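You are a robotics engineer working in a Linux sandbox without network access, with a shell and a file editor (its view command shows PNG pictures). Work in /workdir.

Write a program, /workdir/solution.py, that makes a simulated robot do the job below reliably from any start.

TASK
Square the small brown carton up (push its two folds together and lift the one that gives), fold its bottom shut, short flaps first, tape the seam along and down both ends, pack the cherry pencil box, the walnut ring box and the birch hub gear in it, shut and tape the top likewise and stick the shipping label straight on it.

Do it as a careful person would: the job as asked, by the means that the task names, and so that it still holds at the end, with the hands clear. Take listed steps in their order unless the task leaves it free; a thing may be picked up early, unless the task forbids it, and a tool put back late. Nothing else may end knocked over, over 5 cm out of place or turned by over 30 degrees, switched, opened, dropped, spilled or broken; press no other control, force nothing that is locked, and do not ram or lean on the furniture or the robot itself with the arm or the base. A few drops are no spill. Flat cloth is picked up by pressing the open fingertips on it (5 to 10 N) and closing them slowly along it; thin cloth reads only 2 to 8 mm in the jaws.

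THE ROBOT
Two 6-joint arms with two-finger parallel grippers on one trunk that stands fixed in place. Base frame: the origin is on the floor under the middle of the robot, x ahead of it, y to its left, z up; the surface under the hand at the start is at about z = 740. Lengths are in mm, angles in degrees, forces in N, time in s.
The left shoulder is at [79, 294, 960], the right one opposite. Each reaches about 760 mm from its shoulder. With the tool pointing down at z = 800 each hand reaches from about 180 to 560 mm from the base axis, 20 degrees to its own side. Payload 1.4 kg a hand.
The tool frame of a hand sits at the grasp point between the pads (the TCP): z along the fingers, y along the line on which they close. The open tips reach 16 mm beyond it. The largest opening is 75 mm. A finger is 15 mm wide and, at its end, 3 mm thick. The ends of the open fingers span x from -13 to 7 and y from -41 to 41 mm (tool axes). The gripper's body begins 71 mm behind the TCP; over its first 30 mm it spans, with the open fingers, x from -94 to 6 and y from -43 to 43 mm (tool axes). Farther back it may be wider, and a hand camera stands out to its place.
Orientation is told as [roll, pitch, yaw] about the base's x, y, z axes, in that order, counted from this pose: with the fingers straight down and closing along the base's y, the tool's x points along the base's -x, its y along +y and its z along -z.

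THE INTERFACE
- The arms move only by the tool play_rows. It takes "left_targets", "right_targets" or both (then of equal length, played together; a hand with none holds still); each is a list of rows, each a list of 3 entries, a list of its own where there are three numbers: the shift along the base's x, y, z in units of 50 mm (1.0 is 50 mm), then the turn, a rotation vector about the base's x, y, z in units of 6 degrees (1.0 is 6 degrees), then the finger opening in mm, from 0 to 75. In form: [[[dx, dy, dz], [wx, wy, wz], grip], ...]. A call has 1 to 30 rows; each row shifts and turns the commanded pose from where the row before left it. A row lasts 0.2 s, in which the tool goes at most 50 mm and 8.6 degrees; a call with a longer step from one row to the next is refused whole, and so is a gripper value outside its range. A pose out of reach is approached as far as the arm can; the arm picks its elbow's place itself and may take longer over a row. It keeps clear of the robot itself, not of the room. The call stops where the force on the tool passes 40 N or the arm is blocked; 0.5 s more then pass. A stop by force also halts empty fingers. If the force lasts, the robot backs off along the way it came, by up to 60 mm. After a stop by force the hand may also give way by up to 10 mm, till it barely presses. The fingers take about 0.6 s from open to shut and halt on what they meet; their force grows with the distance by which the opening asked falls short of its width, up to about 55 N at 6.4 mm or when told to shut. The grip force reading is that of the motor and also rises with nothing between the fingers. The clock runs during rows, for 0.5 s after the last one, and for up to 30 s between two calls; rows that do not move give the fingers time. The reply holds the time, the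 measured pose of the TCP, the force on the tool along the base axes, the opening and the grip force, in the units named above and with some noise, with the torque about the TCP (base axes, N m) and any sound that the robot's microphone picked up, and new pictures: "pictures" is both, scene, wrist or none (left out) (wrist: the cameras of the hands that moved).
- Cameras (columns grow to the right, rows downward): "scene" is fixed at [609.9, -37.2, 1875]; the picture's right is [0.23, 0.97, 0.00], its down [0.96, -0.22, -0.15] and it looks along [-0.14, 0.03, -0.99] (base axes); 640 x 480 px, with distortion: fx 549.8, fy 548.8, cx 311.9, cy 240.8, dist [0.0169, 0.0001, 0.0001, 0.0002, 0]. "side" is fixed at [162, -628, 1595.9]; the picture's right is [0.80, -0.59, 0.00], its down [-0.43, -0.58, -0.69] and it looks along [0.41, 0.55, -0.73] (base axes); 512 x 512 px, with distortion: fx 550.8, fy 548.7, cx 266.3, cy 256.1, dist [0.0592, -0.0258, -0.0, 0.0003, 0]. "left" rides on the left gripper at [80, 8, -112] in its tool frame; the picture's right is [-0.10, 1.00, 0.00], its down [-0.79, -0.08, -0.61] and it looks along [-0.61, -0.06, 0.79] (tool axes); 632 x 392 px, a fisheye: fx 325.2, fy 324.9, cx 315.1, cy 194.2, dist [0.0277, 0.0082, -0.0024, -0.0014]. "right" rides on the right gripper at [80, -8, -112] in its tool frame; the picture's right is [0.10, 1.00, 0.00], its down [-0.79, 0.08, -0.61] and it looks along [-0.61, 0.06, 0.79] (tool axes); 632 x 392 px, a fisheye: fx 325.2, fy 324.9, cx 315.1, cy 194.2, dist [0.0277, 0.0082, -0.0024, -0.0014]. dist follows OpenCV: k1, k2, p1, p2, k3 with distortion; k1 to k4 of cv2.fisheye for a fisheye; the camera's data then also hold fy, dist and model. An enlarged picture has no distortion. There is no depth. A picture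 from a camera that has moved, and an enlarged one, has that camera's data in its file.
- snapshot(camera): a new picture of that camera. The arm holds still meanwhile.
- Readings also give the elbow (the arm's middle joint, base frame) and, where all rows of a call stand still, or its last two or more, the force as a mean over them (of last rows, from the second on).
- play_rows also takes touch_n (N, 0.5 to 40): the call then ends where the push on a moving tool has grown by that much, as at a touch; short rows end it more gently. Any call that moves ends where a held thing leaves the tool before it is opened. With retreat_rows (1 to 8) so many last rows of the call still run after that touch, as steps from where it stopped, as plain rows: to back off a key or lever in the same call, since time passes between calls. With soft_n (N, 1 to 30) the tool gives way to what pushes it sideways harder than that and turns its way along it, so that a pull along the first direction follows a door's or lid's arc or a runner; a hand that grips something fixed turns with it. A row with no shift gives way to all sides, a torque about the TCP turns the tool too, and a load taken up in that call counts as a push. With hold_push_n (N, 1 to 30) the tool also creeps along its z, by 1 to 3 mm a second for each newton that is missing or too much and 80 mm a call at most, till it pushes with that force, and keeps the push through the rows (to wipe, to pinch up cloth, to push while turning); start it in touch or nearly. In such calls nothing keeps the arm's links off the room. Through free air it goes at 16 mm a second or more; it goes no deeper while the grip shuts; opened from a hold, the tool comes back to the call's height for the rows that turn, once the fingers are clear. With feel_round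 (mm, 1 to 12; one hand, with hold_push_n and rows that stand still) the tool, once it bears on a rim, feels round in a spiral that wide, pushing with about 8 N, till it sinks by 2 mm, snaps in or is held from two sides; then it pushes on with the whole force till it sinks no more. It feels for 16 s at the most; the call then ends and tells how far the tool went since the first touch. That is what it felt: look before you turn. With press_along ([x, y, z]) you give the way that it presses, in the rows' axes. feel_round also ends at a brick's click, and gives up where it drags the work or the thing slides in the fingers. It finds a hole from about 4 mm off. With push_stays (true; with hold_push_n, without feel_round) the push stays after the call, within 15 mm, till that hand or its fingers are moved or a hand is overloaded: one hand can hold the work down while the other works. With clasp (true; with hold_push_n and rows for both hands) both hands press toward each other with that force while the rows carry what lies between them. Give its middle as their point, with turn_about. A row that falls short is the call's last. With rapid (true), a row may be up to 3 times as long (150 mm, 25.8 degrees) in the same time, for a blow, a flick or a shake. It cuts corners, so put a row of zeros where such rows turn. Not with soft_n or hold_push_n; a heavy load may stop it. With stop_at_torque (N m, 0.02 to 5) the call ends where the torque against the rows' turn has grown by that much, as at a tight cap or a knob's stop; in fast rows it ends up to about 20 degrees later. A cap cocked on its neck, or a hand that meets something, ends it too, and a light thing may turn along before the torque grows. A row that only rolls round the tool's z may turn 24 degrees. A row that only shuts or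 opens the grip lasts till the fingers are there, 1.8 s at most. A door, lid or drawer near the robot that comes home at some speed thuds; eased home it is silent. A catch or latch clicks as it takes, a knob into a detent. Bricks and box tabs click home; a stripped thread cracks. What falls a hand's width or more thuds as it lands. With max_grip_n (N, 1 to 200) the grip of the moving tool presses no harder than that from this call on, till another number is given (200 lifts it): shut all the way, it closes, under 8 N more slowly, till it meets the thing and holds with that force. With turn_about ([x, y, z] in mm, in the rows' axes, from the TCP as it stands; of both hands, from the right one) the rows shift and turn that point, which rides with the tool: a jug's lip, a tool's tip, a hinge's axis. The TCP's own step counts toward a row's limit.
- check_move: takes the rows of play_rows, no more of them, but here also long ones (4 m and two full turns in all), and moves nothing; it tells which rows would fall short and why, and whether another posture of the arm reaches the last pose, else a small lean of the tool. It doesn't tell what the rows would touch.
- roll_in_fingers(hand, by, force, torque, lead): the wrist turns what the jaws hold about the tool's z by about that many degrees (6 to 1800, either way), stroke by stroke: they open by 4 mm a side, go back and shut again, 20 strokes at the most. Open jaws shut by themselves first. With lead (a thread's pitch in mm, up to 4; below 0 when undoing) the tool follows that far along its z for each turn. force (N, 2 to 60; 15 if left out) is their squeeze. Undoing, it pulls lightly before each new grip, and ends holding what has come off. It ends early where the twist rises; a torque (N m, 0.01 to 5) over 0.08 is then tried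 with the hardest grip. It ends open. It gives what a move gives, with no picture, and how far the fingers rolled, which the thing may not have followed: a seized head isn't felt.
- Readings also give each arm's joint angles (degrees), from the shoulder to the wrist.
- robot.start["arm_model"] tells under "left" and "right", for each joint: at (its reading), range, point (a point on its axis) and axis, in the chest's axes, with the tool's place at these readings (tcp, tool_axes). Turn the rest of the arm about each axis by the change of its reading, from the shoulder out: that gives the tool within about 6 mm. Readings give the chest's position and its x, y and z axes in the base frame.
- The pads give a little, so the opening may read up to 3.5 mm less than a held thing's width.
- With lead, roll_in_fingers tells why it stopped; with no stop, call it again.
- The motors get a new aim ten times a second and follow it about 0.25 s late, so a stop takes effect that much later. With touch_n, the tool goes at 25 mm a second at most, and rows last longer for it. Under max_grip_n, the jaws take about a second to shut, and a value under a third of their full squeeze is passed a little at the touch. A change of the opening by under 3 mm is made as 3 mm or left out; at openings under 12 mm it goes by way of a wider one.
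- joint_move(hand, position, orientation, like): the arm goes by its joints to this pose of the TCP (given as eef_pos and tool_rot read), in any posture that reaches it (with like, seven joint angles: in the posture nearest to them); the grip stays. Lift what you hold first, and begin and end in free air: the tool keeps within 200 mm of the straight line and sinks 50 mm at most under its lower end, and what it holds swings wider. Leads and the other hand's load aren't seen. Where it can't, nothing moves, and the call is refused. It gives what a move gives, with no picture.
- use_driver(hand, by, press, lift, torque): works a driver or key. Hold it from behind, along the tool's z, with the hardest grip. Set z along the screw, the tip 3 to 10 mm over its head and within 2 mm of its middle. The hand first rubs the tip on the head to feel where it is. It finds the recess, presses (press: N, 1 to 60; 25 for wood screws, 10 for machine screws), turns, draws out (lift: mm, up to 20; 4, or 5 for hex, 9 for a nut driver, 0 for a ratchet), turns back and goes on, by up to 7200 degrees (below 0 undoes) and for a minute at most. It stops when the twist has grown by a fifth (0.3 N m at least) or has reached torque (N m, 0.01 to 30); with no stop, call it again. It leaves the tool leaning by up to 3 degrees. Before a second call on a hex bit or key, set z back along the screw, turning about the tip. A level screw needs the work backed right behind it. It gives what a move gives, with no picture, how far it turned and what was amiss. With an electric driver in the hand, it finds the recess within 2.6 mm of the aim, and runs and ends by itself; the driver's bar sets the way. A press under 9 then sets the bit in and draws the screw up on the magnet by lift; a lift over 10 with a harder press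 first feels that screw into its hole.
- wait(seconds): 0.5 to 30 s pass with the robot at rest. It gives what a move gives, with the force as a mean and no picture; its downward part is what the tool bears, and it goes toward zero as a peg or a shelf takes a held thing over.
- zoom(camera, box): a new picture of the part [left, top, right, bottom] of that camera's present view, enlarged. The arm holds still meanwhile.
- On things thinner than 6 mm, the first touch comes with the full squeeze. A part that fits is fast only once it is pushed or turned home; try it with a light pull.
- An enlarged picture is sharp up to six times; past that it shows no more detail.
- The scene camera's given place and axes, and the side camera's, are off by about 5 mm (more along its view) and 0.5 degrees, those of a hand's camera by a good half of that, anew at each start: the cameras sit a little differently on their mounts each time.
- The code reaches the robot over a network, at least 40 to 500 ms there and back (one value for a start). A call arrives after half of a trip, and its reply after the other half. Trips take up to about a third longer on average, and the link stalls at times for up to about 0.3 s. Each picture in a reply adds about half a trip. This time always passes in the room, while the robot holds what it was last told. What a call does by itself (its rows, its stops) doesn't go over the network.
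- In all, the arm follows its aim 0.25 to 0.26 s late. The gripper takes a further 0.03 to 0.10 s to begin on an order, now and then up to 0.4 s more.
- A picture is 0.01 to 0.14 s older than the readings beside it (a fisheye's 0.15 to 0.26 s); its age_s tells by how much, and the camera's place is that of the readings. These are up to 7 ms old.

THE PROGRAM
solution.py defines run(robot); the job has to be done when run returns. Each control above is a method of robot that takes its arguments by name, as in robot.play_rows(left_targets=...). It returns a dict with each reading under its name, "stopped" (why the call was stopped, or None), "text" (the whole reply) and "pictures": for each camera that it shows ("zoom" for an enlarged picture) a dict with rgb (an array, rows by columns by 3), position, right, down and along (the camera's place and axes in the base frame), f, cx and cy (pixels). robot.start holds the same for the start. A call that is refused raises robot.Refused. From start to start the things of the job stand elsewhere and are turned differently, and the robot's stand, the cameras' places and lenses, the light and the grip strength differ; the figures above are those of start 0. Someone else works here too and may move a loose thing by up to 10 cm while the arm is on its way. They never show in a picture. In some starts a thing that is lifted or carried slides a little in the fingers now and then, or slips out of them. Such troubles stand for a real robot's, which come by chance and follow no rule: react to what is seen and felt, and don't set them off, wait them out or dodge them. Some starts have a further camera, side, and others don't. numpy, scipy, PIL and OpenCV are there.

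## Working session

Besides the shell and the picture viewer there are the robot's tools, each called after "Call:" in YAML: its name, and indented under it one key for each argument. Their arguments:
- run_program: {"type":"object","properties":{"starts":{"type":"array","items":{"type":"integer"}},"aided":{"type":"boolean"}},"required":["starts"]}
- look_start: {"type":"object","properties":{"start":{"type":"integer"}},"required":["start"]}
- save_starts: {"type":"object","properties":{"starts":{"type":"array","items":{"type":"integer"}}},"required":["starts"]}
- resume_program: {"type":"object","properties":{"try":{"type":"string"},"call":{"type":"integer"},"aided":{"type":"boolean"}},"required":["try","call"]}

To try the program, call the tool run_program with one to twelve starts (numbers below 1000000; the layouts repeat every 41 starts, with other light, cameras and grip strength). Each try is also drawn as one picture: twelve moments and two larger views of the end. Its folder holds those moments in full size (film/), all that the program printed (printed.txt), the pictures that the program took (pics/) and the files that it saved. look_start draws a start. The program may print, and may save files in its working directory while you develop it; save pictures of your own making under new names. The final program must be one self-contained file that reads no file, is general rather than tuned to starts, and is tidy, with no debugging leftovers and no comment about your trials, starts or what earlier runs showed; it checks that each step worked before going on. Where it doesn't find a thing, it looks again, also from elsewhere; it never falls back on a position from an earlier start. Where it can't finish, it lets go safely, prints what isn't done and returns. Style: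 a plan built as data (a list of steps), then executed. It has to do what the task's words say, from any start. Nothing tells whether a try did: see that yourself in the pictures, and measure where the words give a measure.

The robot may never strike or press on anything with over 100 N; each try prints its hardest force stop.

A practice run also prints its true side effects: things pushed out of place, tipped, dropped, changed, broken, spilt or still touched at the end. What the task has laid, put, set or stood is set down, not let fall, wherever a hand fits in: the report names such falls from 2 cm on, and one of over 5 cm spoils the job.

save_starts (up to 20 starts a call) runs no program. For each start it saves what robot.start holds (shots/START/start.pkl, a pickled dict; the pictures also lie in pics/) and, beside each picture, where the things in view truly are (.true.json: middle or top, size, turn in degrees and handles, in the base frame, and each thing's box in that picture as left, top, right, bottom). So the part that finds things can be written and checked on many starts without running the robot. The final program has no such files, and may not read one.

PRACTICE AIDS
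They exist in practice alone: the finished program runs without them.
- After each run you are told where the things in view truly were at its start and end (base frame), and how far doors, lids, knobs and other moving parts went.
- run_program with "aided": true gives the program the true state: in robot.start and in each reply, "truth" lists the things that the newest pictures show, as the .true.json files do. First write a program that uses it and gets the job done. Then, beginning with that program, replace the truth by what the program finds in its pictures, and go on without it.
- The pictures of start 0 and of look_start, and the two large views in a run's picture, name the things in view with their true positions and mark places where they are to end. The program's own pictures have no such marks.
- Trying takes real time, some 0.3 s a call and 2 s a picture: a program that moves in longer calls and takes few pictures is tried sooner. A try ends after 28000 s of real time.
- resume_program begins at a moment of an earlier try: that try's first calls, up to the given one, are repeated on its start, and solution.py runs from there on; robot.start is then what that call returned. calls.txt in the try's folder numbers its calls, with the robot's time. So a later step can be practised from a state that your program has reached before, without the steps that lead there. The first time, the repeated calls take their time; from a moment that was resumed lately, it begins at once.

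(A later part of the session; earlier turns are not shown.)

```bash
cd /workdir; cat src/h_tape.py; cat src/k_label.py
```

```text
# ----------------------------------------------------------------------------- the tape gun

ROLLER, ROLLER_RADIUS = vec(141.5, -50.5, 31), 12.0
WALL, TOP = LENGTH / 2 + BOARD + ROLLER_RADIUS, BOARD / 2 + ROLLER_RADIUS      # where its middle is as it rolls
LEG = 47                                                # how far the tape goes down each end
FOR_TURNING = [Hold(RIGHT, GUN, (x, -17.5, z), tool(0, lean), worth=worth) for x, z, lean, worth in
               ((-60, 8, 32, 25), (-55, 9, 16, 15), (-59, 13, 0, 8), (-77, 13, -12, 2))]
FOR_TAPING = Hold(RIGHT, GUN, (-47, -17.5, 9), aim(tan(15) * X - Z, X))


def place_for_gun(job, hold):
    """The place nearest to the gun's own where the right hand can leave it by this hold and take it for taping."""
    home, others = job.taken[GUN][0], job.blocks(GUN)
    places = [shift + a * Z + home for shift in grid(165, 15) for a in range(0, 91, 6)]

    def cost(place):
        return norm((place - home) * LEVEL + (turn(place[2] * Z) - turn(home[2] * Z)) @ GUN.middle) + (place - home)[2] / 4

    for place in sorted(places, key=cost):
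        if min(h.ease(job, place, []) for h in (FOR_TAPING, hold)) > 3:
            balls = GUN.cover(place)
            if (min(block.gap(balls) for block in others) > 15 and job.margin(balls[:, :3]).min() > 10
                    and min(h.ease(job, place, others) for h in (FOR_TAPING, hold)) > 3):
                return place
    raise Fault('there is no room to turn the tape gun')


def turn_gun(job):
    """Turns the gun on the table, since the wrist cannot roll far enough to take it for taping as it lies."""
    if FOR_TAPING.ease(job, job.places[GUN], job.blocks(GUN)) < 3:
        hold = pick(job, *FOR_TURNING)
        put(job, hold, place_for_gun(job, hold))
        job.park(RIGHT)


def return_gun(job):
    home = with_room(job, GUN, job.taken[GUN][0])
    if norm(job.places[GUN] - job.taken[GUN][0]) > 20:
        ease = [min(hold.ease(job, home, job.blocks(GUN)), 0) for hold in FOR_TURNING]
        put(job, pick(job, *(hold for hold, e in zip(FOR_TURNING, ease) if e > max(ease) - 4)), home)
        job.park(RIGHT)


def gun_in_fingers(job, guess, spread):
    """How the right hand's camera sees the gun: shifted from where the hold has it, and tipped about the pads."""
    view, (tcp, R) = job.eyes.look(RIGHT, at_cargo=True), job.right.pose()

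    def model(numbers):
        hold = FOR_TAPING.slipped(numbers[:3], numbers[3] * Y)
        return [Block(tcp + R @ hold.in_hand(block.c), 2 * block.half, R @ hold.R.T @ block.axes) for block in GUN.shape]

    s, _, ((shown, on_edge),) = fit([view], model, guess, spread, np.zeros((6, 0)), GUN.kind)
    job.rig.gunlog(view, model, guess + spread * s, shown, on_edge)
    if on_edge < max(12, shown / 2):
        raise Fault('the tape gun is not to be seen in the fingers')
    return guess + spread * s


def take_gun(job):
    """Hangs the gun beside the carton. Its weight tips it in the fingers on the way, which is measured."""
    job.park(RIGHT)
    grasp(job, FOR_TAPING)
    before = gun_in_fingers(job, np.zeros(4), vec(4, 3, 3, 0.3))
    job.right.point = lift(job, FOR_TAPING).in_hand(ROLLER)
    job.go(right=rolling(job, WALL + 35, 45, 0, STILL))
    check_hold(job, FOR_TAPING)
    slip = gun_in_fingers(job, before, vec(3, 0.5, 0.7, 5)) - before
    job.held = FOR_TAPING.slipped(slip[:3], slip[3] * Y)
    job.right.point = job.held.in_hand(ROLLER)
    if abs(slip[3]) > 15 or norm(slip[:3]) > 15:
        raise Fault('the tape gun has slipped in the fingers')


def rolling(job, along, up, lean=0, push=None, rocked=(0, 0, 0)):
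    """The gun hanging over the seam with its roller here, its handle leaning toward the left end."""
    box = job.box
    across = box.w if up > 0 else box.s
    down = sin(lean) * np.cross(across, Z) - cos(lean) * Z
    return At(box.at(along, 0, up), turn(vec(*rocked)) @ aim(-across, down) @ job.held.R, None, push)


def roll(job, speed, *poses):
    job.move(speed, right=[rolling(job, *pose) for pose in poses])


def press_roller(job, along, up, lean, push):
    """Presses the roller on a face and rocks it until the tape takes; returns by how much it is rocked then.
    Where it comes to rest tells how far off it was believed to be."""
    arm, way = job.right, unit(push)
    ahead = np.cross(job.box.w, way)
    for k, angle in enumerate((0, 3, -3, 6, -6, 0)):
        at = rolling(job, along, up, lean, push * (1 + 0.3 * (k > 0)), angle * ahead)
        at.p = at.p + k * ahead
        if arm.leeway(at) > 0 or not angle:
            job.move(rows=4, right=at)
            job.rig.rest()
        if 'rip' in job.rig.heard:
            break
    beyond = (arm.now.p - at.p) @ way
    print('   beyond', k, beyond, arm.now.p - at.p)
    if abs(beyond) > 22:
        raise Fault('the roller does not bear on the carton')
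    arm.point = arm.point - beyond * way @ arm.now.R
    return angle * ahead


def on_far_edge(box, up=0, push=STILL):
    return At(box.at(-62, 56, 5 + up), aim(tan(52) * box.u - tan(37) * box.w - Z, -box.u), 0, push)


def start_tape(job):
    push = -6 * job.box.u
    job.rig.heard.clear()
    roll(job, 15, (WALL + 22, 0), (WALL + 18, -LEG))
    job.rig.settle(RIGHT)
    roll(job, 5, (WALL + 2, -LEG))
    rocked = press_roller(job, WALL, -LEG, 0, push)
    roll(job, 6, (WALL, 7 - LEG, 0, push, rocked), (WALL, -7, 0, push, rocked)); job.see('wall')
    if 'rip' not in job.rig.heard:
        raise Fault('the tape does not take')


def start_afresh(job):
    """After a strip has failed, the flaps are held shut again and a new one is started."""
    if job.attempt:
        shut = min(job.box[NEAR], job.box[FAR]) > 75
        for action in ((press_long_flaps,) if shut else FOLDING) + (take_gun, start_tape):
            action(job)


def tape_top(job):
    box = job.box
    job.move(rows=2, right=At(push=STILL))
    job.rig.heard.discard('rip')
    roll(job, 5, (WALL + 1, 6), (WALL - 7, TOP + 2), (WALL - 21, TOP + 2)); job.where('over')
    rocked = press_roller(job, WALL - 21, TOP, 0, -7 * Z)
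    roll(job, 8, (WALL - 28, TOP, 0, -7 * Z, rocked), (45, TOP, 0, -9 * Z, rocked)); job.see('top')
    job.move(rows=3, left=At(push=STILL))
    job.move(15, left=[raised(job.left.goal, 25), on_far_edge(box, 25)])
    job.move(6, left=on_far_edge(box))
    job.move(rows=4, left=on_far_edge(box, 0, -17 * Z)); job.rig.show('edge'); job.rig.seen()
    roll(job, 10, (-30, TOP, 25, -7 * Z, rocked), (22 - WALL, TOP, 50, -6 * Z, rocked)); job.see('end',-90)


def tape_left_end(job):
    push = 5.5 * job.box.u
    job.move(rows=2, right=At(push=STILL))
    job.rig.heard.discard('rip')
    roll(job, 5, (7 - WALL, TOP + 2, 55), (-WALL - 3, 5, 55), (-WALL - 2, -10, 55)); job.where('round')
    rocked = press_roller(job, -WALL, -10, 55, push); job.see('left',-110)
    job.rig.seen()
    if 'snap' in job.rig.heard:
        raise Fault('the tape has been cut too soon')
    roll(job, 6, (-WALL, -17, 55, push, rocked), (-WALL, -LEG, 55, push, rocked)); job.see('down',-110)


def cut_tape(job):
    """Tips the gun until its blade bites."""
    u = job.box.u
    for lean in (22, 12, 4):
        roll(job, 6, (-WALL, -LEG - 2, lean + 20, 2.5 * u), (-WALL - 3, -LEG - 3, lean + 11, u), (-WALL - 12, -LEG - 3, lean, STILL)); job.where('22')
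        roll(job, 12, (-WALL - 35, 7 - LEG, lean - 7))
        if 'snap' in job.rig.heard:
            roll(job, 12, (-WALL - 35, 0, 15)); job.rig.seen()
            return
    raise Fault('the tape is not cut')


def lay_gun_down(job):
    job.move(rows=3, left=At(push=STILL))
    job.move(left=backed(job.left.goal, 70))
    job.box = job.box.but(**dict.fromkeys(NUMBERS[4:], 90))
    job.park(LEFT)
    put(job, job.held, job.taken[GUN][-1])
    job.park(RIGHT)


def check_shut(job):
    box = job.find_box(free=HANDS, states=({}, {NEAR: 48, FAR: 48}, {NEAR: 48}, {FAR: 48}), shear=2, near=4, far=4)
    if min(box[NEAR], box[FAR]) < 70:
        raise Fault('the flaps have sprung open')

# ----------------------------------------------------------------------------- the label

def on_label(middle, yaw, along, up, pitch, swing, side):
    """The fingers on a label's end. It lies along the heading yaw, and slopes down from them by the pitch."""
    ahead, across = cos(pitch) * heading(yaw) - sin(pitch) * Z, heading(yaw + 90)
    return At(middle + along * heading(yaw) + up * Z,
              aim(cos(swing) * ahead + sin(swing) * across, side * (cos(swing) * across - sin(swing) * ahead)), None, STILL)


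def peeling(place, pitch, *hold):
    """The way to the label's free end on the feeder, and from there up with it."""
    def at(along, up, steeper):
        return on_label(LABEL.model(place)[0].c, place[2], along, up, pitch + steeper, *hold)

    return [backed(at(-44, 25, 7), 60, 34), backed(at(-44, 0, 0), 35), at(-44, 0, 0), at(-34, 30, 7), at(-18, 65, 17), at(-18, 130, 17)]


def laying(box, across, turned, pitch, *hold):
    """The way down with the hanging label: its far end lands first and stays, the rest follows. Then the way out."""
    def at(along, up):
        return on_label(box.at(0, across, BOARD / 2), box.yaw + turned, along, up, pitch, *hold)

    lands, ends = 100 * sin(pitch + 13), 25 * sin(pitch) - 4
    heights = 150, lands + 15, lands - 5, (lands + ends) / 2, ends + 10, ends
    return [at(57 - np.sqrt(100 ** 2 - min(up, lands) ** 2), up) for up in heights] + [at(-75, ends + 4), at(-90, 70)]


def ways_with_label(job):
    """The easiest way to hold the label that serves both to take it and to lay it."""
    def best(path, blocks, options):
        return max((min(job.ease(RIGHT, path(*option), 30, blocks), 8) - 0.1 * abs(option[-3] - 26), option) for option in options)

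    ways = []
    for hold in itertools.product(range(-40, 41, 10), (-1, 1)):
        taking = best(lambda *o: peeling(job.places[LABEL], *o), job.blocks(LABEL), [(pitch, *hold) for pitch in (7, 14, 21, 28, 35, 42)])
        setting = best(lambda *o: laying(job.box, *o), job.things() + job.walls(),
                       [(*where, pitch, *hold) for where in itertools.product((-35, 35), (0, 180)) for pitch in (23, 30, 37, 44)])
        ways.append((min(taking[0], setting[0]) - abs(hold[0]) / 30, taking[1], setting[1]))
    if max(ways)[0] < -12:
        raise Fault('the label is out of reach')
    return max(ways)[1:]


def take_label(job):
    """Pinches the label's free end and peels it off; it is too thin to feel, so the feeder must be seen empty."""
    job.find_box(free=HANDS, shear=2)
    taking, job.setting = ways_with_label(job)
    job.go(right=peeling(job.places[LABEL], *taking)[0])
    for k, speed in ((1, 15), (2, 6)):
        job.move(speed, right=peeling(job.find(LABEL, RIGHT), *taking)[k])
        job.rig.settle(RIGHT)
    feeder = job.places[LABEL]
    path = peeling(feeder, *taking)
    job.move(rows=5, right=At(grip=0))
    job.move(6, right=path[3:5])
    job.move(15, right=path[5])
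    job.rig.show('label', [RIGHT]); job.rig.seen(); job.rig.dlook(RIGHT, 0, 0, 'label')
    pitch, swing, side = taking
    job.right.cargo = np.array([(*(TIP + out * vec(-side * sin(swing), 0, cos(swing))), 42) for out in (25, 65)])
    job.go(right=laying(job.box, *job.setting)[0])
    seen = job.fit_thing([job.eyes.look(around=LABEL.model(feeder)[0].c, size=350)], LABEL, 0.7)
    found, job.places[LABEL] = job.places[LABEL], feeder
    if seen and norm(found - feeder) < 20:
        raise Fault('the fingers missed the label')


def lay_label(job):
    job.go(right=laying(job.box, *job.setting)[0])
    path = laying(job.find_box(RIGHT, shear=2), *job.setting)
    job.move(10, right=path[1])
    job.rig.settle(RIGHT)
    job.move(5, right=path[2:6])
    job.right.cargo = None
    job.move(rows=4, right=raised(path[5], 3, 10))
    job.move(5, right=path[6])
    job.move(10, right=path[7])
    job.park(RIGHT)
    job.label = vec(*job.box.at(0, job.setting[0])[:2], job.box.yaw)


def press_label(job):
    """Finds the label on the carton and presses it on all along with two fingertips."""
    def model(place):
        return [lying(*place, (114, 76, 0.4), job.box.at(0, 0, BOARD / 2)[2])]

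    def fits(views):
        guesses = [search([view], model, [job.label + a * Z for a in range(-30, 31, 6)], grid(50, 5), paleness, 5)[1] for view in views]
        found = job.eyes.locate(views, model, guesses, (8, 8, 5), kind=paleness)
        job.label = job.label if found is None else found
        return found is not None

    def dab(along, up, force=0):
        u = heading(wrap(job.label[2], 180))
        return At(model(job.label)[0].c + along * u + up * Z, aim(tan(25) * np.cross(Z, u) - Z, -np.cross(Z, u)), 14, -force * Z)

    job.seek('label', fits, model(job.label)[0].c, 330, (), [RIGHT])
    job.go(right=dab(-38, 60))
    for along in (-38, 0, 38):
        job.move(15, right=dab(along, 20))
        job.move(5, right=dab(along, 2))
        job.move(rows=4, right=dab(along, 0, 8)); job.rig.show('dab', [RIGHT]); job.rig.seen()
        job.move(rows=3, right=dab(along, 20))
    job.move(right=dab(38, 70))
    job.park(RIGHT)
    job.seek('label', fits, model(job.label)[0].c, 330, (), [RIGHT])
    askew = wrap(job.label[2] - job.find_box(free=HANDS, shear=2).yaw, 180)
    print(f'The label is {abs(askew):.1f} degrees off straight.')
```

```bash
cd /workdir; cat src/b_rig.py; cat src/e_job.py
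```

```text
# ----------------------------------------------------------------------------- motion

STICTION = vec(0.33, 0.4, 0.15, 1.05, 1.0, 0.78)    # degrees by which an unloaded joint trails its command
DRAG = vec(0.1, 0.13, 0.18, 0.35, 0.2, 0.2)         # and so many more for each N m on it
SAG = vec(0, 0, -0.27, 0, 0, 0)
STIFFNESS = vec(80, 80, 80, 10, 10, 10)             # N m per radian
FLEX = vec(0.1, 0.03, 0.06, 0.35, 0.2, 0.2)         # degrees per N m that the motors do not read
LEAD, WIND = 64, 31.5                               # a command more mm ahead of a free hand, or degrees of any, counts as blocked
RATES = vec(1.6, 1.3, 1.0, 0.9, 0.9, 0.6)           # how much of the tool's speed each joint takes up


class Fault(Exception):
    """A step did not work out."""


class At:
    """A waypoint: the arm's working point at p, tool axes R, the opening, and the force and moment to exert."""

    def __init__(self, p=None, R=None, grip=None, push=None, twist=(0, 0, 0)):
        self.p, self.R, self.grip = p, R, grip
        self.push = push if push is None or len(push) == 6 else np.r_[push, twist]

    def after(self, last):
        return At(*(old if new is None else new for new, old in
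                    zip((self.p, self.R, self.grip, self.push), (last.p, last.R, last.grip, last.push))))

    def toward(self, end, t):
        return At(self.p + t * (end.p - self.p), turn(t * turn_of(end.R @ self.R.T)) @ self.R,
                  end.grip, self.push + t * (end.push - self.push))


class Arm:
    """One arm: what it reads, where it truly is, and the command that gets its soft joints to a waypoint.

    Its error holds joint offsets, passing joint offsets, a shift of its foot, a shift of its hand
    and a turn of its camera; the pictures tell what they are."""

    DOUBT = np.r_[0.6, 0.7, 0.7, 2.8, 1.8, 1.8, [0.12] * 3, [0.25] * 3, [3] * 6, [0.25] * 3]

    def __init__(self, name, reply):
        self.name, self.point, self.load, self.cargo = name, TIP, None, None
        self.error = np.zeros(21)
        self.read(reply)
        self.grip = min(75.0, self.width)
        self.resync()

    def doubt(self):
        """The error's covariance before any picture: joint offsets hardly show at a hand that points down."""
        tcp, _, origins, axes = forward(self.name, inverse(self.name, vec(400, 280 * SIDE[self.name], 800), DOWN))
        root = np.diag(self.DOUBT)
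        root[12:15, :6] = -0.85 * np.radians(np.cross(axes, tcp - origins)).T * self.DOUBT[:6]
        return root @ root.T

    def read(self, reply):
        R = Rotation.from_euler('xyz', reply[self.name + '_tool_rot'], degrees=True).as_matrix() @ DOWN
        self.reading = np.array(reply[self.name + '_eef_pos'], float), R
        self.width = reply[self.name + '_width']
        self.force = np.array(reply[self.name + '_contact_force'], float)

    def resync(self):
        """After a stop the command is where the arm stopped; since then it has sagged under its load."""
        q = inverse(self.name, *self.reading)
        own, exerted = self.torques(q, np.zeros(6))
        sag, friction = np.degrees(exerted / STIFFNESS), STICTION + DRAG * np.abs(own - exerted)
        self.lag, self.trim, self.give = np.clip(-sag, -friction, friction), np.zeros(6), FLEX * (own - exerted)
        self.sent = forward(self.name, q + sag + self.lag)[:2] if self.load else self.reading
        self.q, self.push = self.angles(), np.zeros(6)

    def angles(self, error=None):
        error = self.error if error is None else error
        return inverse(self.name, *self.reading) + error[:6] + error[6:12] + self.give

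    def pose(self, q=None, error=None):
        """The true TCP and tool axes, as the arm stands or at other joint angles."""
        error = self.error if error is None else error
        tcp, R = forward(self.name, self.angles(error) if q is None else q)[:2]
        return tcp + error[12:15] + R @ error[15:18], R

    def at(self, q, push=(0, 0, 0)):
        tcp, R = self.pose(q)
        return At(tcp + R @ self.point, R, self.grip, push)

    @property
    def now(self):
        return self.at(self.angles(), self.push)

    @property
    def goal(self):
        return self.at(self.q, self.push)

    def joints(self, at):
        return inverse(self.name, at.p - at.R @ (self.point + self.error[15:18]) - self.error[12:15], at.R)

    def leeway(self, at):
        return leeway(self.joints(at) - self.error[:6])

    def balls(self):
        balls = arm_balls(self.name, self.q, self.grip)
        return balls if self.cargo is None else np.vstack([balls, placed(self.cargo, *self.pose(self.q))])

    def torques(self, q, push):
        """What the arm's own weight puts on each joint, and what each exerts for the load and the push."""
        tcp, R, origins, axes = forward(self.name, q)

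        def moment(force, p):
            return np.cross(axes, p - origins) @ force / 1000

        own = moment(-8 * Z, tcp + R @ vec(-35, 0, -105))
        own += sum(moment(-weight * Z, origins[k]) * (np.arange(6) < k) for k, weight in ((2, 12), (3, 7), (4, 4)))
        exerted = moment(push[:3], tcp + R @ self.point) + axes @ push[3:]
        if self.load:
            exerted += moment(self.load[0] * Z, tcp + R @ self.load[1])
        return own, exerted

    def command(self, at):
        """The pose to command so that the arm arrives at this waypoint and exerts its push."""
        q = self.joints(at)
        own, exerted = self.torques(q, at.push)
        exerted /= max(1, norm(np.degrees(exerted / STIFFNESS) @ forward(self.name, q)[3]) / (WIND - 2))
        friction = STICTION + DRAG * np.abs(own - exerted)
        self.lag, self.give = np.clip(self.lag + 8 * (q - self.q), -friction, friction), FLEX * (own - exerted)
        self.q, self.grip, self.push = q, at.grip, at.push
        q = q - self.error[:6] - self.error[6:12] - self.give
        leads = SAG + np.degrees(exerted / STIFFNESS) + np.linspace(1, 0, 6)[:, None] * (self.lag + self.trim)
        tcp, R = forward(self.name, np.clip(q + leads, LIMITS[:, 0], LIMITS[:, 1]))[:2]
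        k = np.argmin(np.maximum(norm(tcp - forward(self.name, q)[0]), LEAD)) if norm(at.push[:3]) < 11 else 0
        return tcp[k], R[k]

    def believe(self, error):
        self.q = self.q + (error - self.error)[:12].reshape(2, 6).sum(0)
        self.error = error


class Rig:
    """Both arms and the cameras."""

    def __init__(self, robot):
        self.robot, self.reply, self.rested, self.heard = robot, robot.start, True, set()
        self.arms = {hand: Arm(hand, robot.start) for hand in HANDS}
        self.left, self.right = self.arms[LEFT], self.arms[RIGHT]

    def call(self, control, **arguments):
        try:
            self.reply = getattr(self.robot, control)(**arguments)
        except self.robot.Refused as refusal:
            raise Fault(f'{control} was refused: {refusal}')
        for arm in self.arms.values():
            if arm.name + '_eef_pos' in self.reply:
                arm.read(self.reply)
        self.heard.update(re.findall(r'\w+', ' '.join(re.findall('heard:(.*)', self.reply['text']))))
        return self.reply

    def rest(self):
        """Lets the arms creep to a stop."""
        if not self.rested:
            self.call('wait', seconds=0.7)
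        self.rested = True

    def resync(self):
        """A stop leaves both commands only roughly known, so each arm is given its own outright."""
        for arm in self.arms.values():
            arm.resync()
        for hand, arm in self.arms.items():
            with contextlib.suppress(Fault):
                self.call('joint_move', hand=hand, position=arm.sent[0].tolist(), like=self.reply[hand + '_joint angles'],
                          orientation=Rotation.from_matrix(arm.sent[1] @ DOWN).as_euler('xyz', degrees=True).tolist())
                arm.q = arm.angles()

    def move(self, speed=30, spin=6, rows=1, **legs):
        """Straight moves through waypoints, given by hand name; two hands keep step leg by leg."""
        legs = {hand: leg if isinstance(leg, list) else [leg] for hand, leg in legs.items()}
        last = {hand: self.arms[hand].goal for hand in legs}
        paths = {hand: [] for hand in legs}
        for k in range(max(map(len, legs.values()))):
            ends = {hand: (leg[k] if k < len(leg) else At()).after(last[hand]) for hand, leg in legs.items()}
            n = int(np.ceil(max(max(rows, norm(ends[hand].p - last[hand].p) / speed,
                                    norm(turn_of(ends[hand].R @ last[hand].R.T)) / spin) for hand in legs)))
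            for hand in legs:
                paths[hand] += [last[hand].toward(ends[hand], (i + 1) / n) for i in range(n)]
            last = ends
        self.play(paths)

    def commands(self, paths):
        """The poses to command, row by row, beginning with the present ones."""
        poses = {hand: [self.arms[hand].sent] for hand in paths}
        for hand in paths:
            self.arms[hand].q = self.arms[hand].angles()
        for points in zip(*paths.values()):
            steps = {hand: (poses[hand][-1], self.arms[hand].command(at)) for hand, at in zip(paths, points)}
            n = int(max(max(norm(b[0] - a[0]) / 49, norm(turn_of(b[1] @ a[1].T)) / 8.5) for a, b in steps.values())) + 1
            for hand, (a, b) in steps.items():
                poses[hand] += [(*between(a, b, (k + 1) / n), float(self.arms[hand].grip)) for k in range(n)]
        return poses

    def play(self, paths, retry=True):
        """Plays one waypoint a row. A move that is cut short is a fault, unless it was merely blocked at its very end."""
        for hand, path in paths.items():
            if min(map(self.arms[hand].leeway, path)) < -3:
                raise Fault(f'the {hand} arm cannot reach there')
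        poses, self.rested = self.commands(paths), False
        goals = {hand: arm.goal for hand, arm in self.arms.items()}
        for k in range(0, len(next(iter(poses.values()))) - 1, 30):
            part = {hand: rows[k:k + 31] for hand, rows in poses.items()}
            reply = self.call('play_rows', pictures='none', **{
                hand + '_targets': [[((b[0] - a[0]) / 50).tolist(), (turn_of(b[1] @ a[1].T) / 6).tolist(), b[2]]
                                    for a, b in zip(rows, rows[1:])] for hand, rows in part.items()})
            if reply['stopped']:
                self.resync()
                if retry and 'blocked' in reply['stopped'] and all(norm(self.arms[hand].now.p - goals[hand].p) < 35 for hand in paths):
                    gentler = {hand: At(push=at.push * min(1, 14 / (norm(at.push[:3]) + 1e-6))).after(at) for hand, at in goals.items()}
                    return self.play({hand: [self.arms[hand].goal.toward(at, t) for t in (0.5, 1, 1)] for hand, at in gentler.items()}, False)
                raise Fault(f"the move was cut short: {reply['stopped']}")
            short = re.search(r'(left|right) hand out of reach.*?row (\d+).*?short by ([\d.]+) mm and ([\d.]+)', reply['text'])
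            for hand, rows in part.items():
                a, b = rows[int(short[2]) - 1:][:2] if short else rows[-2:]
                missing = max(float(short[3]) / (norm(b[0] - a[0]) + 1), float(short[4]) / 9) if short and short[1] == hand else 0
                self.arms[hand].sent = between(a, b, max(1 - missing, 0))
            if short:
                for hand in paths:
                    self.arms[hand].q = self.arms[hand].angles()
                raise Fault(f'the {short[1]} arm cannot reach there')

    def settle(self, *hands, within=2.0):
        """Works off what friction and sag have left of the last move, for hands that touch nothing."""
        for _ in range(3):
            self.rest()
            off = [self.arms[hand] for hand in hands if norm(self.arms[hand].now.p - self.arms[hand].goal.p) > within]
            for arm in off:
                short = arm.q - arm.angles()
                arm.trim = np.clip(arm.trim + np.where(short * arm.lag > 0, short, 0), -3, 3)
            if off:
                self.move(**{arm.name: At() for arm in off})

    def glide(self, spin=8, **corners):
        """Moves by the joints, through the given joint angles."""
        paths = {}
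        for hand, (qs, grip) in corners.items():
            arm = self.arms[hand]
            paths[hand] = [At(grip=grip).after(arm.at(q)) for q in joint_path([arm.q, *qs], spin)]
        n = max(map(len, paths.values()))
        self.play({hand: path + path[-1:] * (n - len(path)) for hand, path in paths.items()})

    def gap(self, hand, q, opening, blocks):
        """How far the arm, and what it carries, is from everything else at these joint angles."""
        arm = self.arms[hand]
        balls = arm_balls(hand, q, opening)
        if arm.cargo is not None:
            balls = np.concatenate([balls, placed(arm.cargo, *forward(hand, q)[:2])], -2)
        joints = forward(hand, q)[2]
        ahead = ((joints[..., 4, :] - joints[..., 0, :]) * unit(joints[..., 1, :] - joints[..., 0, :])).sum(-1)
        gaps = [(balls[..., 2] - balls[..., 3]).min(-1) - TABLE, gap_to_trunk(balls), ahead - 60,
                gap_between(balls, self.arms[OTHER[hand]].balls())] + [block.gap(balls) for block in blocks]
        return np.min(gaps, 0)

    def route(self, hand, end, opening, blocks, margin=30):
        """Joint angles to pass through, so as to reach the end with room to spare."""
        start = self.arms[hand].q
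        ends = self.gap(hand, np.array([start, end]), opening, blocks)
        random = np.random.default_rng(0)
        routes = [[start, end]]
        for wide in np.linspace(0.15, 1, 400):
            hub = (start + end) / 2 + wide * (random.normal(size=6) * (25, 20, 25, 30, 25, 30) + (-10, -25, -20, 15, 0, 0))
            a, b = random.uniform(0.4, 1, 2)
            vias = [q + t * (hub - (start + end) / 2) + t * random.uniform() * ((start + end) / 2 - q)
                    for q, t in ((start, a), (end, b))]
            routes.append([start, *np.clip(vias, LIMITS[:, 0] + 8, LIMITS[:, 1] - 8), end])
        best, spare = None, -np.inf
        for route in sorted(routes, key=lambda r: np.abs(np.diff(r, axis=0) * RATES).max(1).sum()):
            q = joint_path(route, 5)
            need = np.minimum(margin, np.minimum(ends[0] + 0.5 * np.abs((q - start) * RATES).max(1),
                                                 ends[1] + 0.5 * np.abs((q - end) * RATES).max(1)) - 3)
            left = (self.gap(hand, q, opening, blocks) - need).min()
            if left > spare:
                best, spare = route[1:], left
            if left >= 0:
                break
        if spare < -margin / 2:
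            raise Fault(f'the {hand} arm finds no free way')
        return best

    def travel(self, hand, to, blocks=(), spin=8):
        """Through free air to a waypoint, or to joint angles."""
        arm = self.arms[hand]
        end, grip = (arm.joints(to), arm.grip if to.grip is None else to.grip) if isinstance(to, At) else (to, arm.grip)
        self.eyes.forget(hand)
        arm.trim = np.zeros(6)
        self.glide(spin, **{hand: (self.route(hand, end, max(grip, arm.grip), blocks), grip)})


def between(a, b, t):
    return a[0] + t * (b[0] - a[0]), turn(t * turn_of(b[1] @ a[1].T)) @ a[1]


def joint_path(corners, step):
    return np.vstack([np.linspace(a, b, int(np.abs((b - a) * RATES).max() / step) + 2)[1:]
                      for a, b in zip(corners, corners[1:])])

# ----------------------------------------------------------------------------- the workplace

PARKED = vec(-10, -25, 110, 55, 90, 0)
WORK_YAW = -39.0                                        # the carton's heading at which both arms reach all they must


def together(*poses):
    """Waypoints by hand, from a row of poses of both hands."""
    return {hand: [pose[hand] for pose in poses] for hand in poses[0]}


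def backed(at, by, grip=None):
    """The same pose, drawn back along the fingers."""
    return At(at.p - by * at.R[:, 2], at.R, at.grip if grip is None else grip, STILL)


def raised(at, by, grip=None):
    return At(at.p + by * Z, at.R, at.grip if grip is None else grip, STILL)


def distinct(places, apart=12):
    return [place for k, place in enumerate(places) if all(norm(place - other) > apart for other in places[:k])]


class Job:
    """The robot and what it knows of the things on the table."""

    def __init__(self, rig):
        self.rig, self.eyes, self.arms = rig, rig.eyes, rig.arms
        self.move, self.left, self.right = rig.move, rig.left, rig.right
        self.table = self.box = self.opening_place = self.spot = self.setting = self.label = self.held = None
        self.places, self.taken, self.packed, self.attempt = {}, {}, [], 0

    def things(self, *without):
        return [block for thing, place in self.places.items() if thing not in without for block in thing.blocks(place)]

    def loose(self, *without):
        return self.things(*without) + (self.box.plates() if self.box else [])

    def walls(self):
        return [] if self.table is None else set_down(WALLS, *self.table)

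    def blocks(self, *without):
        return self.loose(*without) + self.walls()

    def room(self, balls, places):
        """How far these balls, laid at each of the places, are from the things that must stay where they are."""
        return np.min([block.gap(laid(balls, places)) for block in self.things(*ITEMS)], 0)

    def margin(self, points):
        """How far inside the table's edges these points lie."""
        top = TABLE_TOP.model(self.table)[0]
        return (top.half - np.abs((points - top.c) @ top.axes))[..., :2].min(-1)

    def ease(self, hand, poses, opening, blocks):
        """How much the arm has to spare in these poses, in its joints and all round; below 0 they will not do."""
        q = np.array([self.arms[hand].joints(at) for at in poses])
        if leeway(q).min() < -3:
            return leeway(q).min() - 50
        balls = arm_balls(hand, q, opening)
        room = [block.gap(balls).min() for block in blocks] + [(balls[:, 4:, 2] - balls[:, 4:, 3]).min() - TABLE + 8]
        return min(leeway(q).min() - 9, gap_to_trunk(balls).min() - 15, 2 * min(room) - 10)

    def go(self, **goals):
        for hand, goal in goals.items():
            self.rig.travel(hand, goal, self.blocks())

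    def park(self, *hands):
        self.go(**{hand: PARKED for hand in hands if norm(self.arms[hand].q - PARKED) > 10})

    def look_from_elsewhere(self, hand, target, sights, **options):
        q, sight = self.eyes.vantage(hand, target, self.blocks(), sights, **options)
        self.go(**{hand: q})
        sights.append(sight)
        return self.eyes.look(hand)

    def fit_box(self, views, states=({},), **spread):
        """Fits the carton's outline, in one of these states; the numbers named may be about so far from what is believed."""
        loose = dict.fromkeys(NUMBERS[4:], 1.5) if self.box.shear > 5 else {}
        spread = {'x': 12, 'y': 12, 'yaw': 5, **loose, **spread}

        def model(numbers):
            return self.box.but(**dict(zip(spread, numbers))).plates()

        guess = np.array([self.box[name] for name in spread])
        turned = [guess + a * (np.arange(len(guess)) == 2) for a in (0, -8, 8, -16, 16, -26, 26)]
        views = [view.without(self.things(PLACARD)) for view in views]
        places = distinct([guess] + [search([self.eyes.updated(view)], model, turned, grid(120, 8))[1] for view in views[:2]])
        guesses = [[state.get(name, value) for name, value in zip(spread, place)] for place in places for state in states]
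        found = self.eyes.locate(views, model, guesses, list(spread.values()))
        if found is not None:
            self.box = self.box.but(**dict(zip(spread, found)))
        return found is not None

    def fit_thing(self, views, thing, least=0.55):
        place = self.places[thing]
        turned = [place + (0, 0, a) for a in np.linspace(-45, 45, 13) if abs(a) <= thing.period / 2]
        views = [view.without(self.loose(thing, PLACARD)) for view in views]
        guesses = [place] + [search([self.eyes.updated(view)], thing.model, turned, grid(130, 5), thing.kind, 5)[1] for view in views]
        found = self.eyes.locate(views, thing.model, distinct(guesses, 6), (10, 10, 6), least, kind=thing.kind)
        if found is not None:
            self.places[thing] = found
        return found is not None

    def seek(self, name, fits, middle, size, hands, free):
        """Looks from above and from these hands until the views fit; the free hands may move for a better look."""
        views, sights = [self.eyes.look(around=middle, size=size)] + [self.eyes.look(hand) for hand in hands], []
        for hand in (*free, *free, None):
            if fits(views):
                return
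            if hand:
                views = [self.look_from_elsewhere(hand, middle, sights), self.eyes.look(around=middle, size=size)]
        raise Fault(f'the {name} is not to be seen')

    def find(self, thing, *hands, free=()):
        middle = thing.model(self.places[thing])[0].c
        self.seek(thing.name, lambda views: self.fit_thing(views, thing), middle, thing.span + 240, hands, free)
        return self.places[thing]

    def find_box(self, *hands, free=(), **spread):
        self.seek('carton', lambda views: self.fit_box(views, **spread), self.box.middle, 520, hands, free)
        return self.box

    def approach(self, poses, **spread):
        """Brings hands to their poses at the carton and looks from there; goes again if it is not where it was."""
        for _ in range(3):
            goals = poses(self.box)
            self.go(**goals)
            again = poses(self.find_box(*goals, **spread))
            if all(norm(again[hand].p - goals[hand].p) < 30 for hand in goals):
                return self.box
        raise Fault('the carton does not stay where it is')

    def study_box(self, hands=HANDS, looks=2, **spread):
        """Looks at the carton from several sides, which also tells where the hands truly are."""
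        views, sights = [self.eyes.look(around=self.box.middle, size=520)], []
        for hand in hands:
            for _ in range(looks):
                views.append(self.look_from_elsewhere(hand, self.box.middle, sights))
            self.park(hand)
        if not self.fit_box(views, **spread):
            self.find_box(free=hands, **spread)
        return self.box


# ----------------------------------------------------------------------------- picking and putting

class Hold:
    """A hand's hold on a thing: the fingertips and the tool axes, in the thing's own axes."""

    def __init__(self, hand, thing, tip, R, width=None, worth=25):
        self.hand, self.thing, self.tip, self.R, self.worth = hand, thing, vec(*tip), R, worth
        self.width = width or thing.width
        self.opening = min(75, self.width + 30)

    def at(self, place, up=0, back=0, grip=None):
        axes = turn(place[2] * Z)
        return backed(At(vec(place[0], place[1], TABLE + up) + axes @ self.tip, axes @ self.R), back, grip)

    def in_hand(self, points):
        return (points - self.tip) @ self.R + TIP

    def slipped(self, shift, spin):
        """This hold after the thing has slid in the fingers, and turned about their pads."""
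        pads, back = self.tip - 18 * self.R[:, 2], turn(-spin)
        return Hold(self.hand, self.thing, pads + back @ (self.tip - pads - shift), back @ self.R, self.width)

    def cargo(self):
        return np.c_[self.in_hand(self.thing.balls[:, :3]), self.thing.balls[:, 3]]

    def ease(self, job, place, blocks):
        return job.ease(self.hand, [self.at(place, *offset) for offset in ((0, 0), (25, 70))], self.opening, blocks)


def easiest(job, holds):
    """Of these holds on a thing, the easiest and the thing's place as it counts for that hold; None if none will do."""
    thing, blocks = holds[0].thing, job.blocks(holds[0].thing)
    ways = [(hold, job.places[thing] + (0, 0, a)) for hold in holds for a in range(0, 360, thing.period)]
    ease = [min(hold.ease(job, place, blocks), hold.worth) for hold, place in ways]
    return ways[np.argmax(ease)] if max(ease) >= 0 else None


def with_room(job, thing, place):
    """A place near this one from which the thing can be lifted straight up."""
    shifts = np.array([shift for shift in grid(30, 5) if norm(shift) <= 30])
    balls = np.concatenate([thing.cover(place + shifts) + (0, 0, up, 0) for up in (0, 25, 50)], -2)
    room = np.min([block.gap(balls) for block in job.things(thing)], 0)
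    return place + shifts[np.argmax(np.minimum(room, 14) - 0.2 * norm(shifts))]


def holds_it(job, hold):
    return -5 < job.arms[hold.hand].width - hold.width < 4


def check_hold(job, hold):
    if not holds_it(job, hold):
        raise Fault(f'the {hold.thing.name} is not in the fingers')


def reach_for(job, hold):
    """Brings the open fingers round a thing, looking on the way; false if it is not where it was."""
    hand, thing = hold.hand, hold.thing
    job.go(**{hand: hold.at(job.places[thing], 25, 70, hold.opening)})
    for speed, offsets in ((15, [(25, 40), (25, 10)]), (8, [(0, 0)])):
        before, q = job.places[thing], job.arms[hand].q
        place = job.find(thing, hand, free=[hand])
        if norm(hold.at(place).p - hold.at(before).p) > 20 or abs(place[2] - before[2]) > 20:
            return False
        if norm(job.arms[hand].q - q) > 15:
            job.go(**{hand: hold.at(place, 25, 70)})
            job.move(15, **{hand: hold.at(place, 25, 10)})
        job.move(speed, **{hand: [hold.at(place, *offset) for offset in offsets]})
        job.rig.settle(hand, within=2.5)
    return True


def grasp(job, *holds):
    """Shuts the fingers on a thing that lies on the table, by one of these holds."""
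    thing = holds[0].thing
    for _ in range(6):
        if not (way := easiest(job, holds)):
            raise Fault(f'the {thing.name} is out of reach')
        hold, job.places[thing] = way
        if not reach_for(job, hold):
            continue
        hand, arm = hold.hand, job.arms[hold.hand]
        job.move(rows=5, **{hand: At(grip=0)})
        job.rig.show('grip', [hand])
        if holds_it(job, hold):
            job.held, arm.load, arm.cargo = hold, (thing.weight, hold.in_hand(thing.middle)), hold.cargo()
            job.taken.setdefault(thing, []).append(job.places.pop(thing))
            return hold
        job.move(rows=3, **{hand: At(grip=hold.opening)})
        job.move(20, **{hand: hold.at(job.places[thing], 25, 70)})
    raise Fault(f'the {thing.name} could not be taken')


def lift(job, hold):
    place = with_room(job, hold.thing, job.taken[hold.thing][-1])
    job.move(15, **{hold.hand: [hold.at(place, 5), hold.at(place, 30), hold.at(place, 50, 60)]})
    check_hold(job, hold)
    return hold


def pick(job, *holds):
    return lift(job, grasp(job, *holds))


def release(job, hold, by):
    arm = job.arms[hold.hand]
    check_hold(job, hold)
    job.held = arm.load = arm.cargo = None
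    job.move(rows=2, **{hold.hand: At(push=-1 * Z)})
    job.move(rows=4, **{hold.hand: At(grip=min(75, hold.width + by), push=STILL)})


def put(job, hold, place):
    """Sets what is held down on the table."""
    hand = hold.hand
    job.arms[hand].point = TIP
    job.go(**{hand: hold.at(place, 50, 60)})
    job.move(15, **{hand: [hold.at(place, 30), hold.at(place, 15)]})
    job.move(5, **{hand: hold.at(place)})
    release(job, hold, 30)
    job.move(20, **{hand: hold.at(place, 25, 70)})
    job.places[hold.thing] = np.array(place, float)
```

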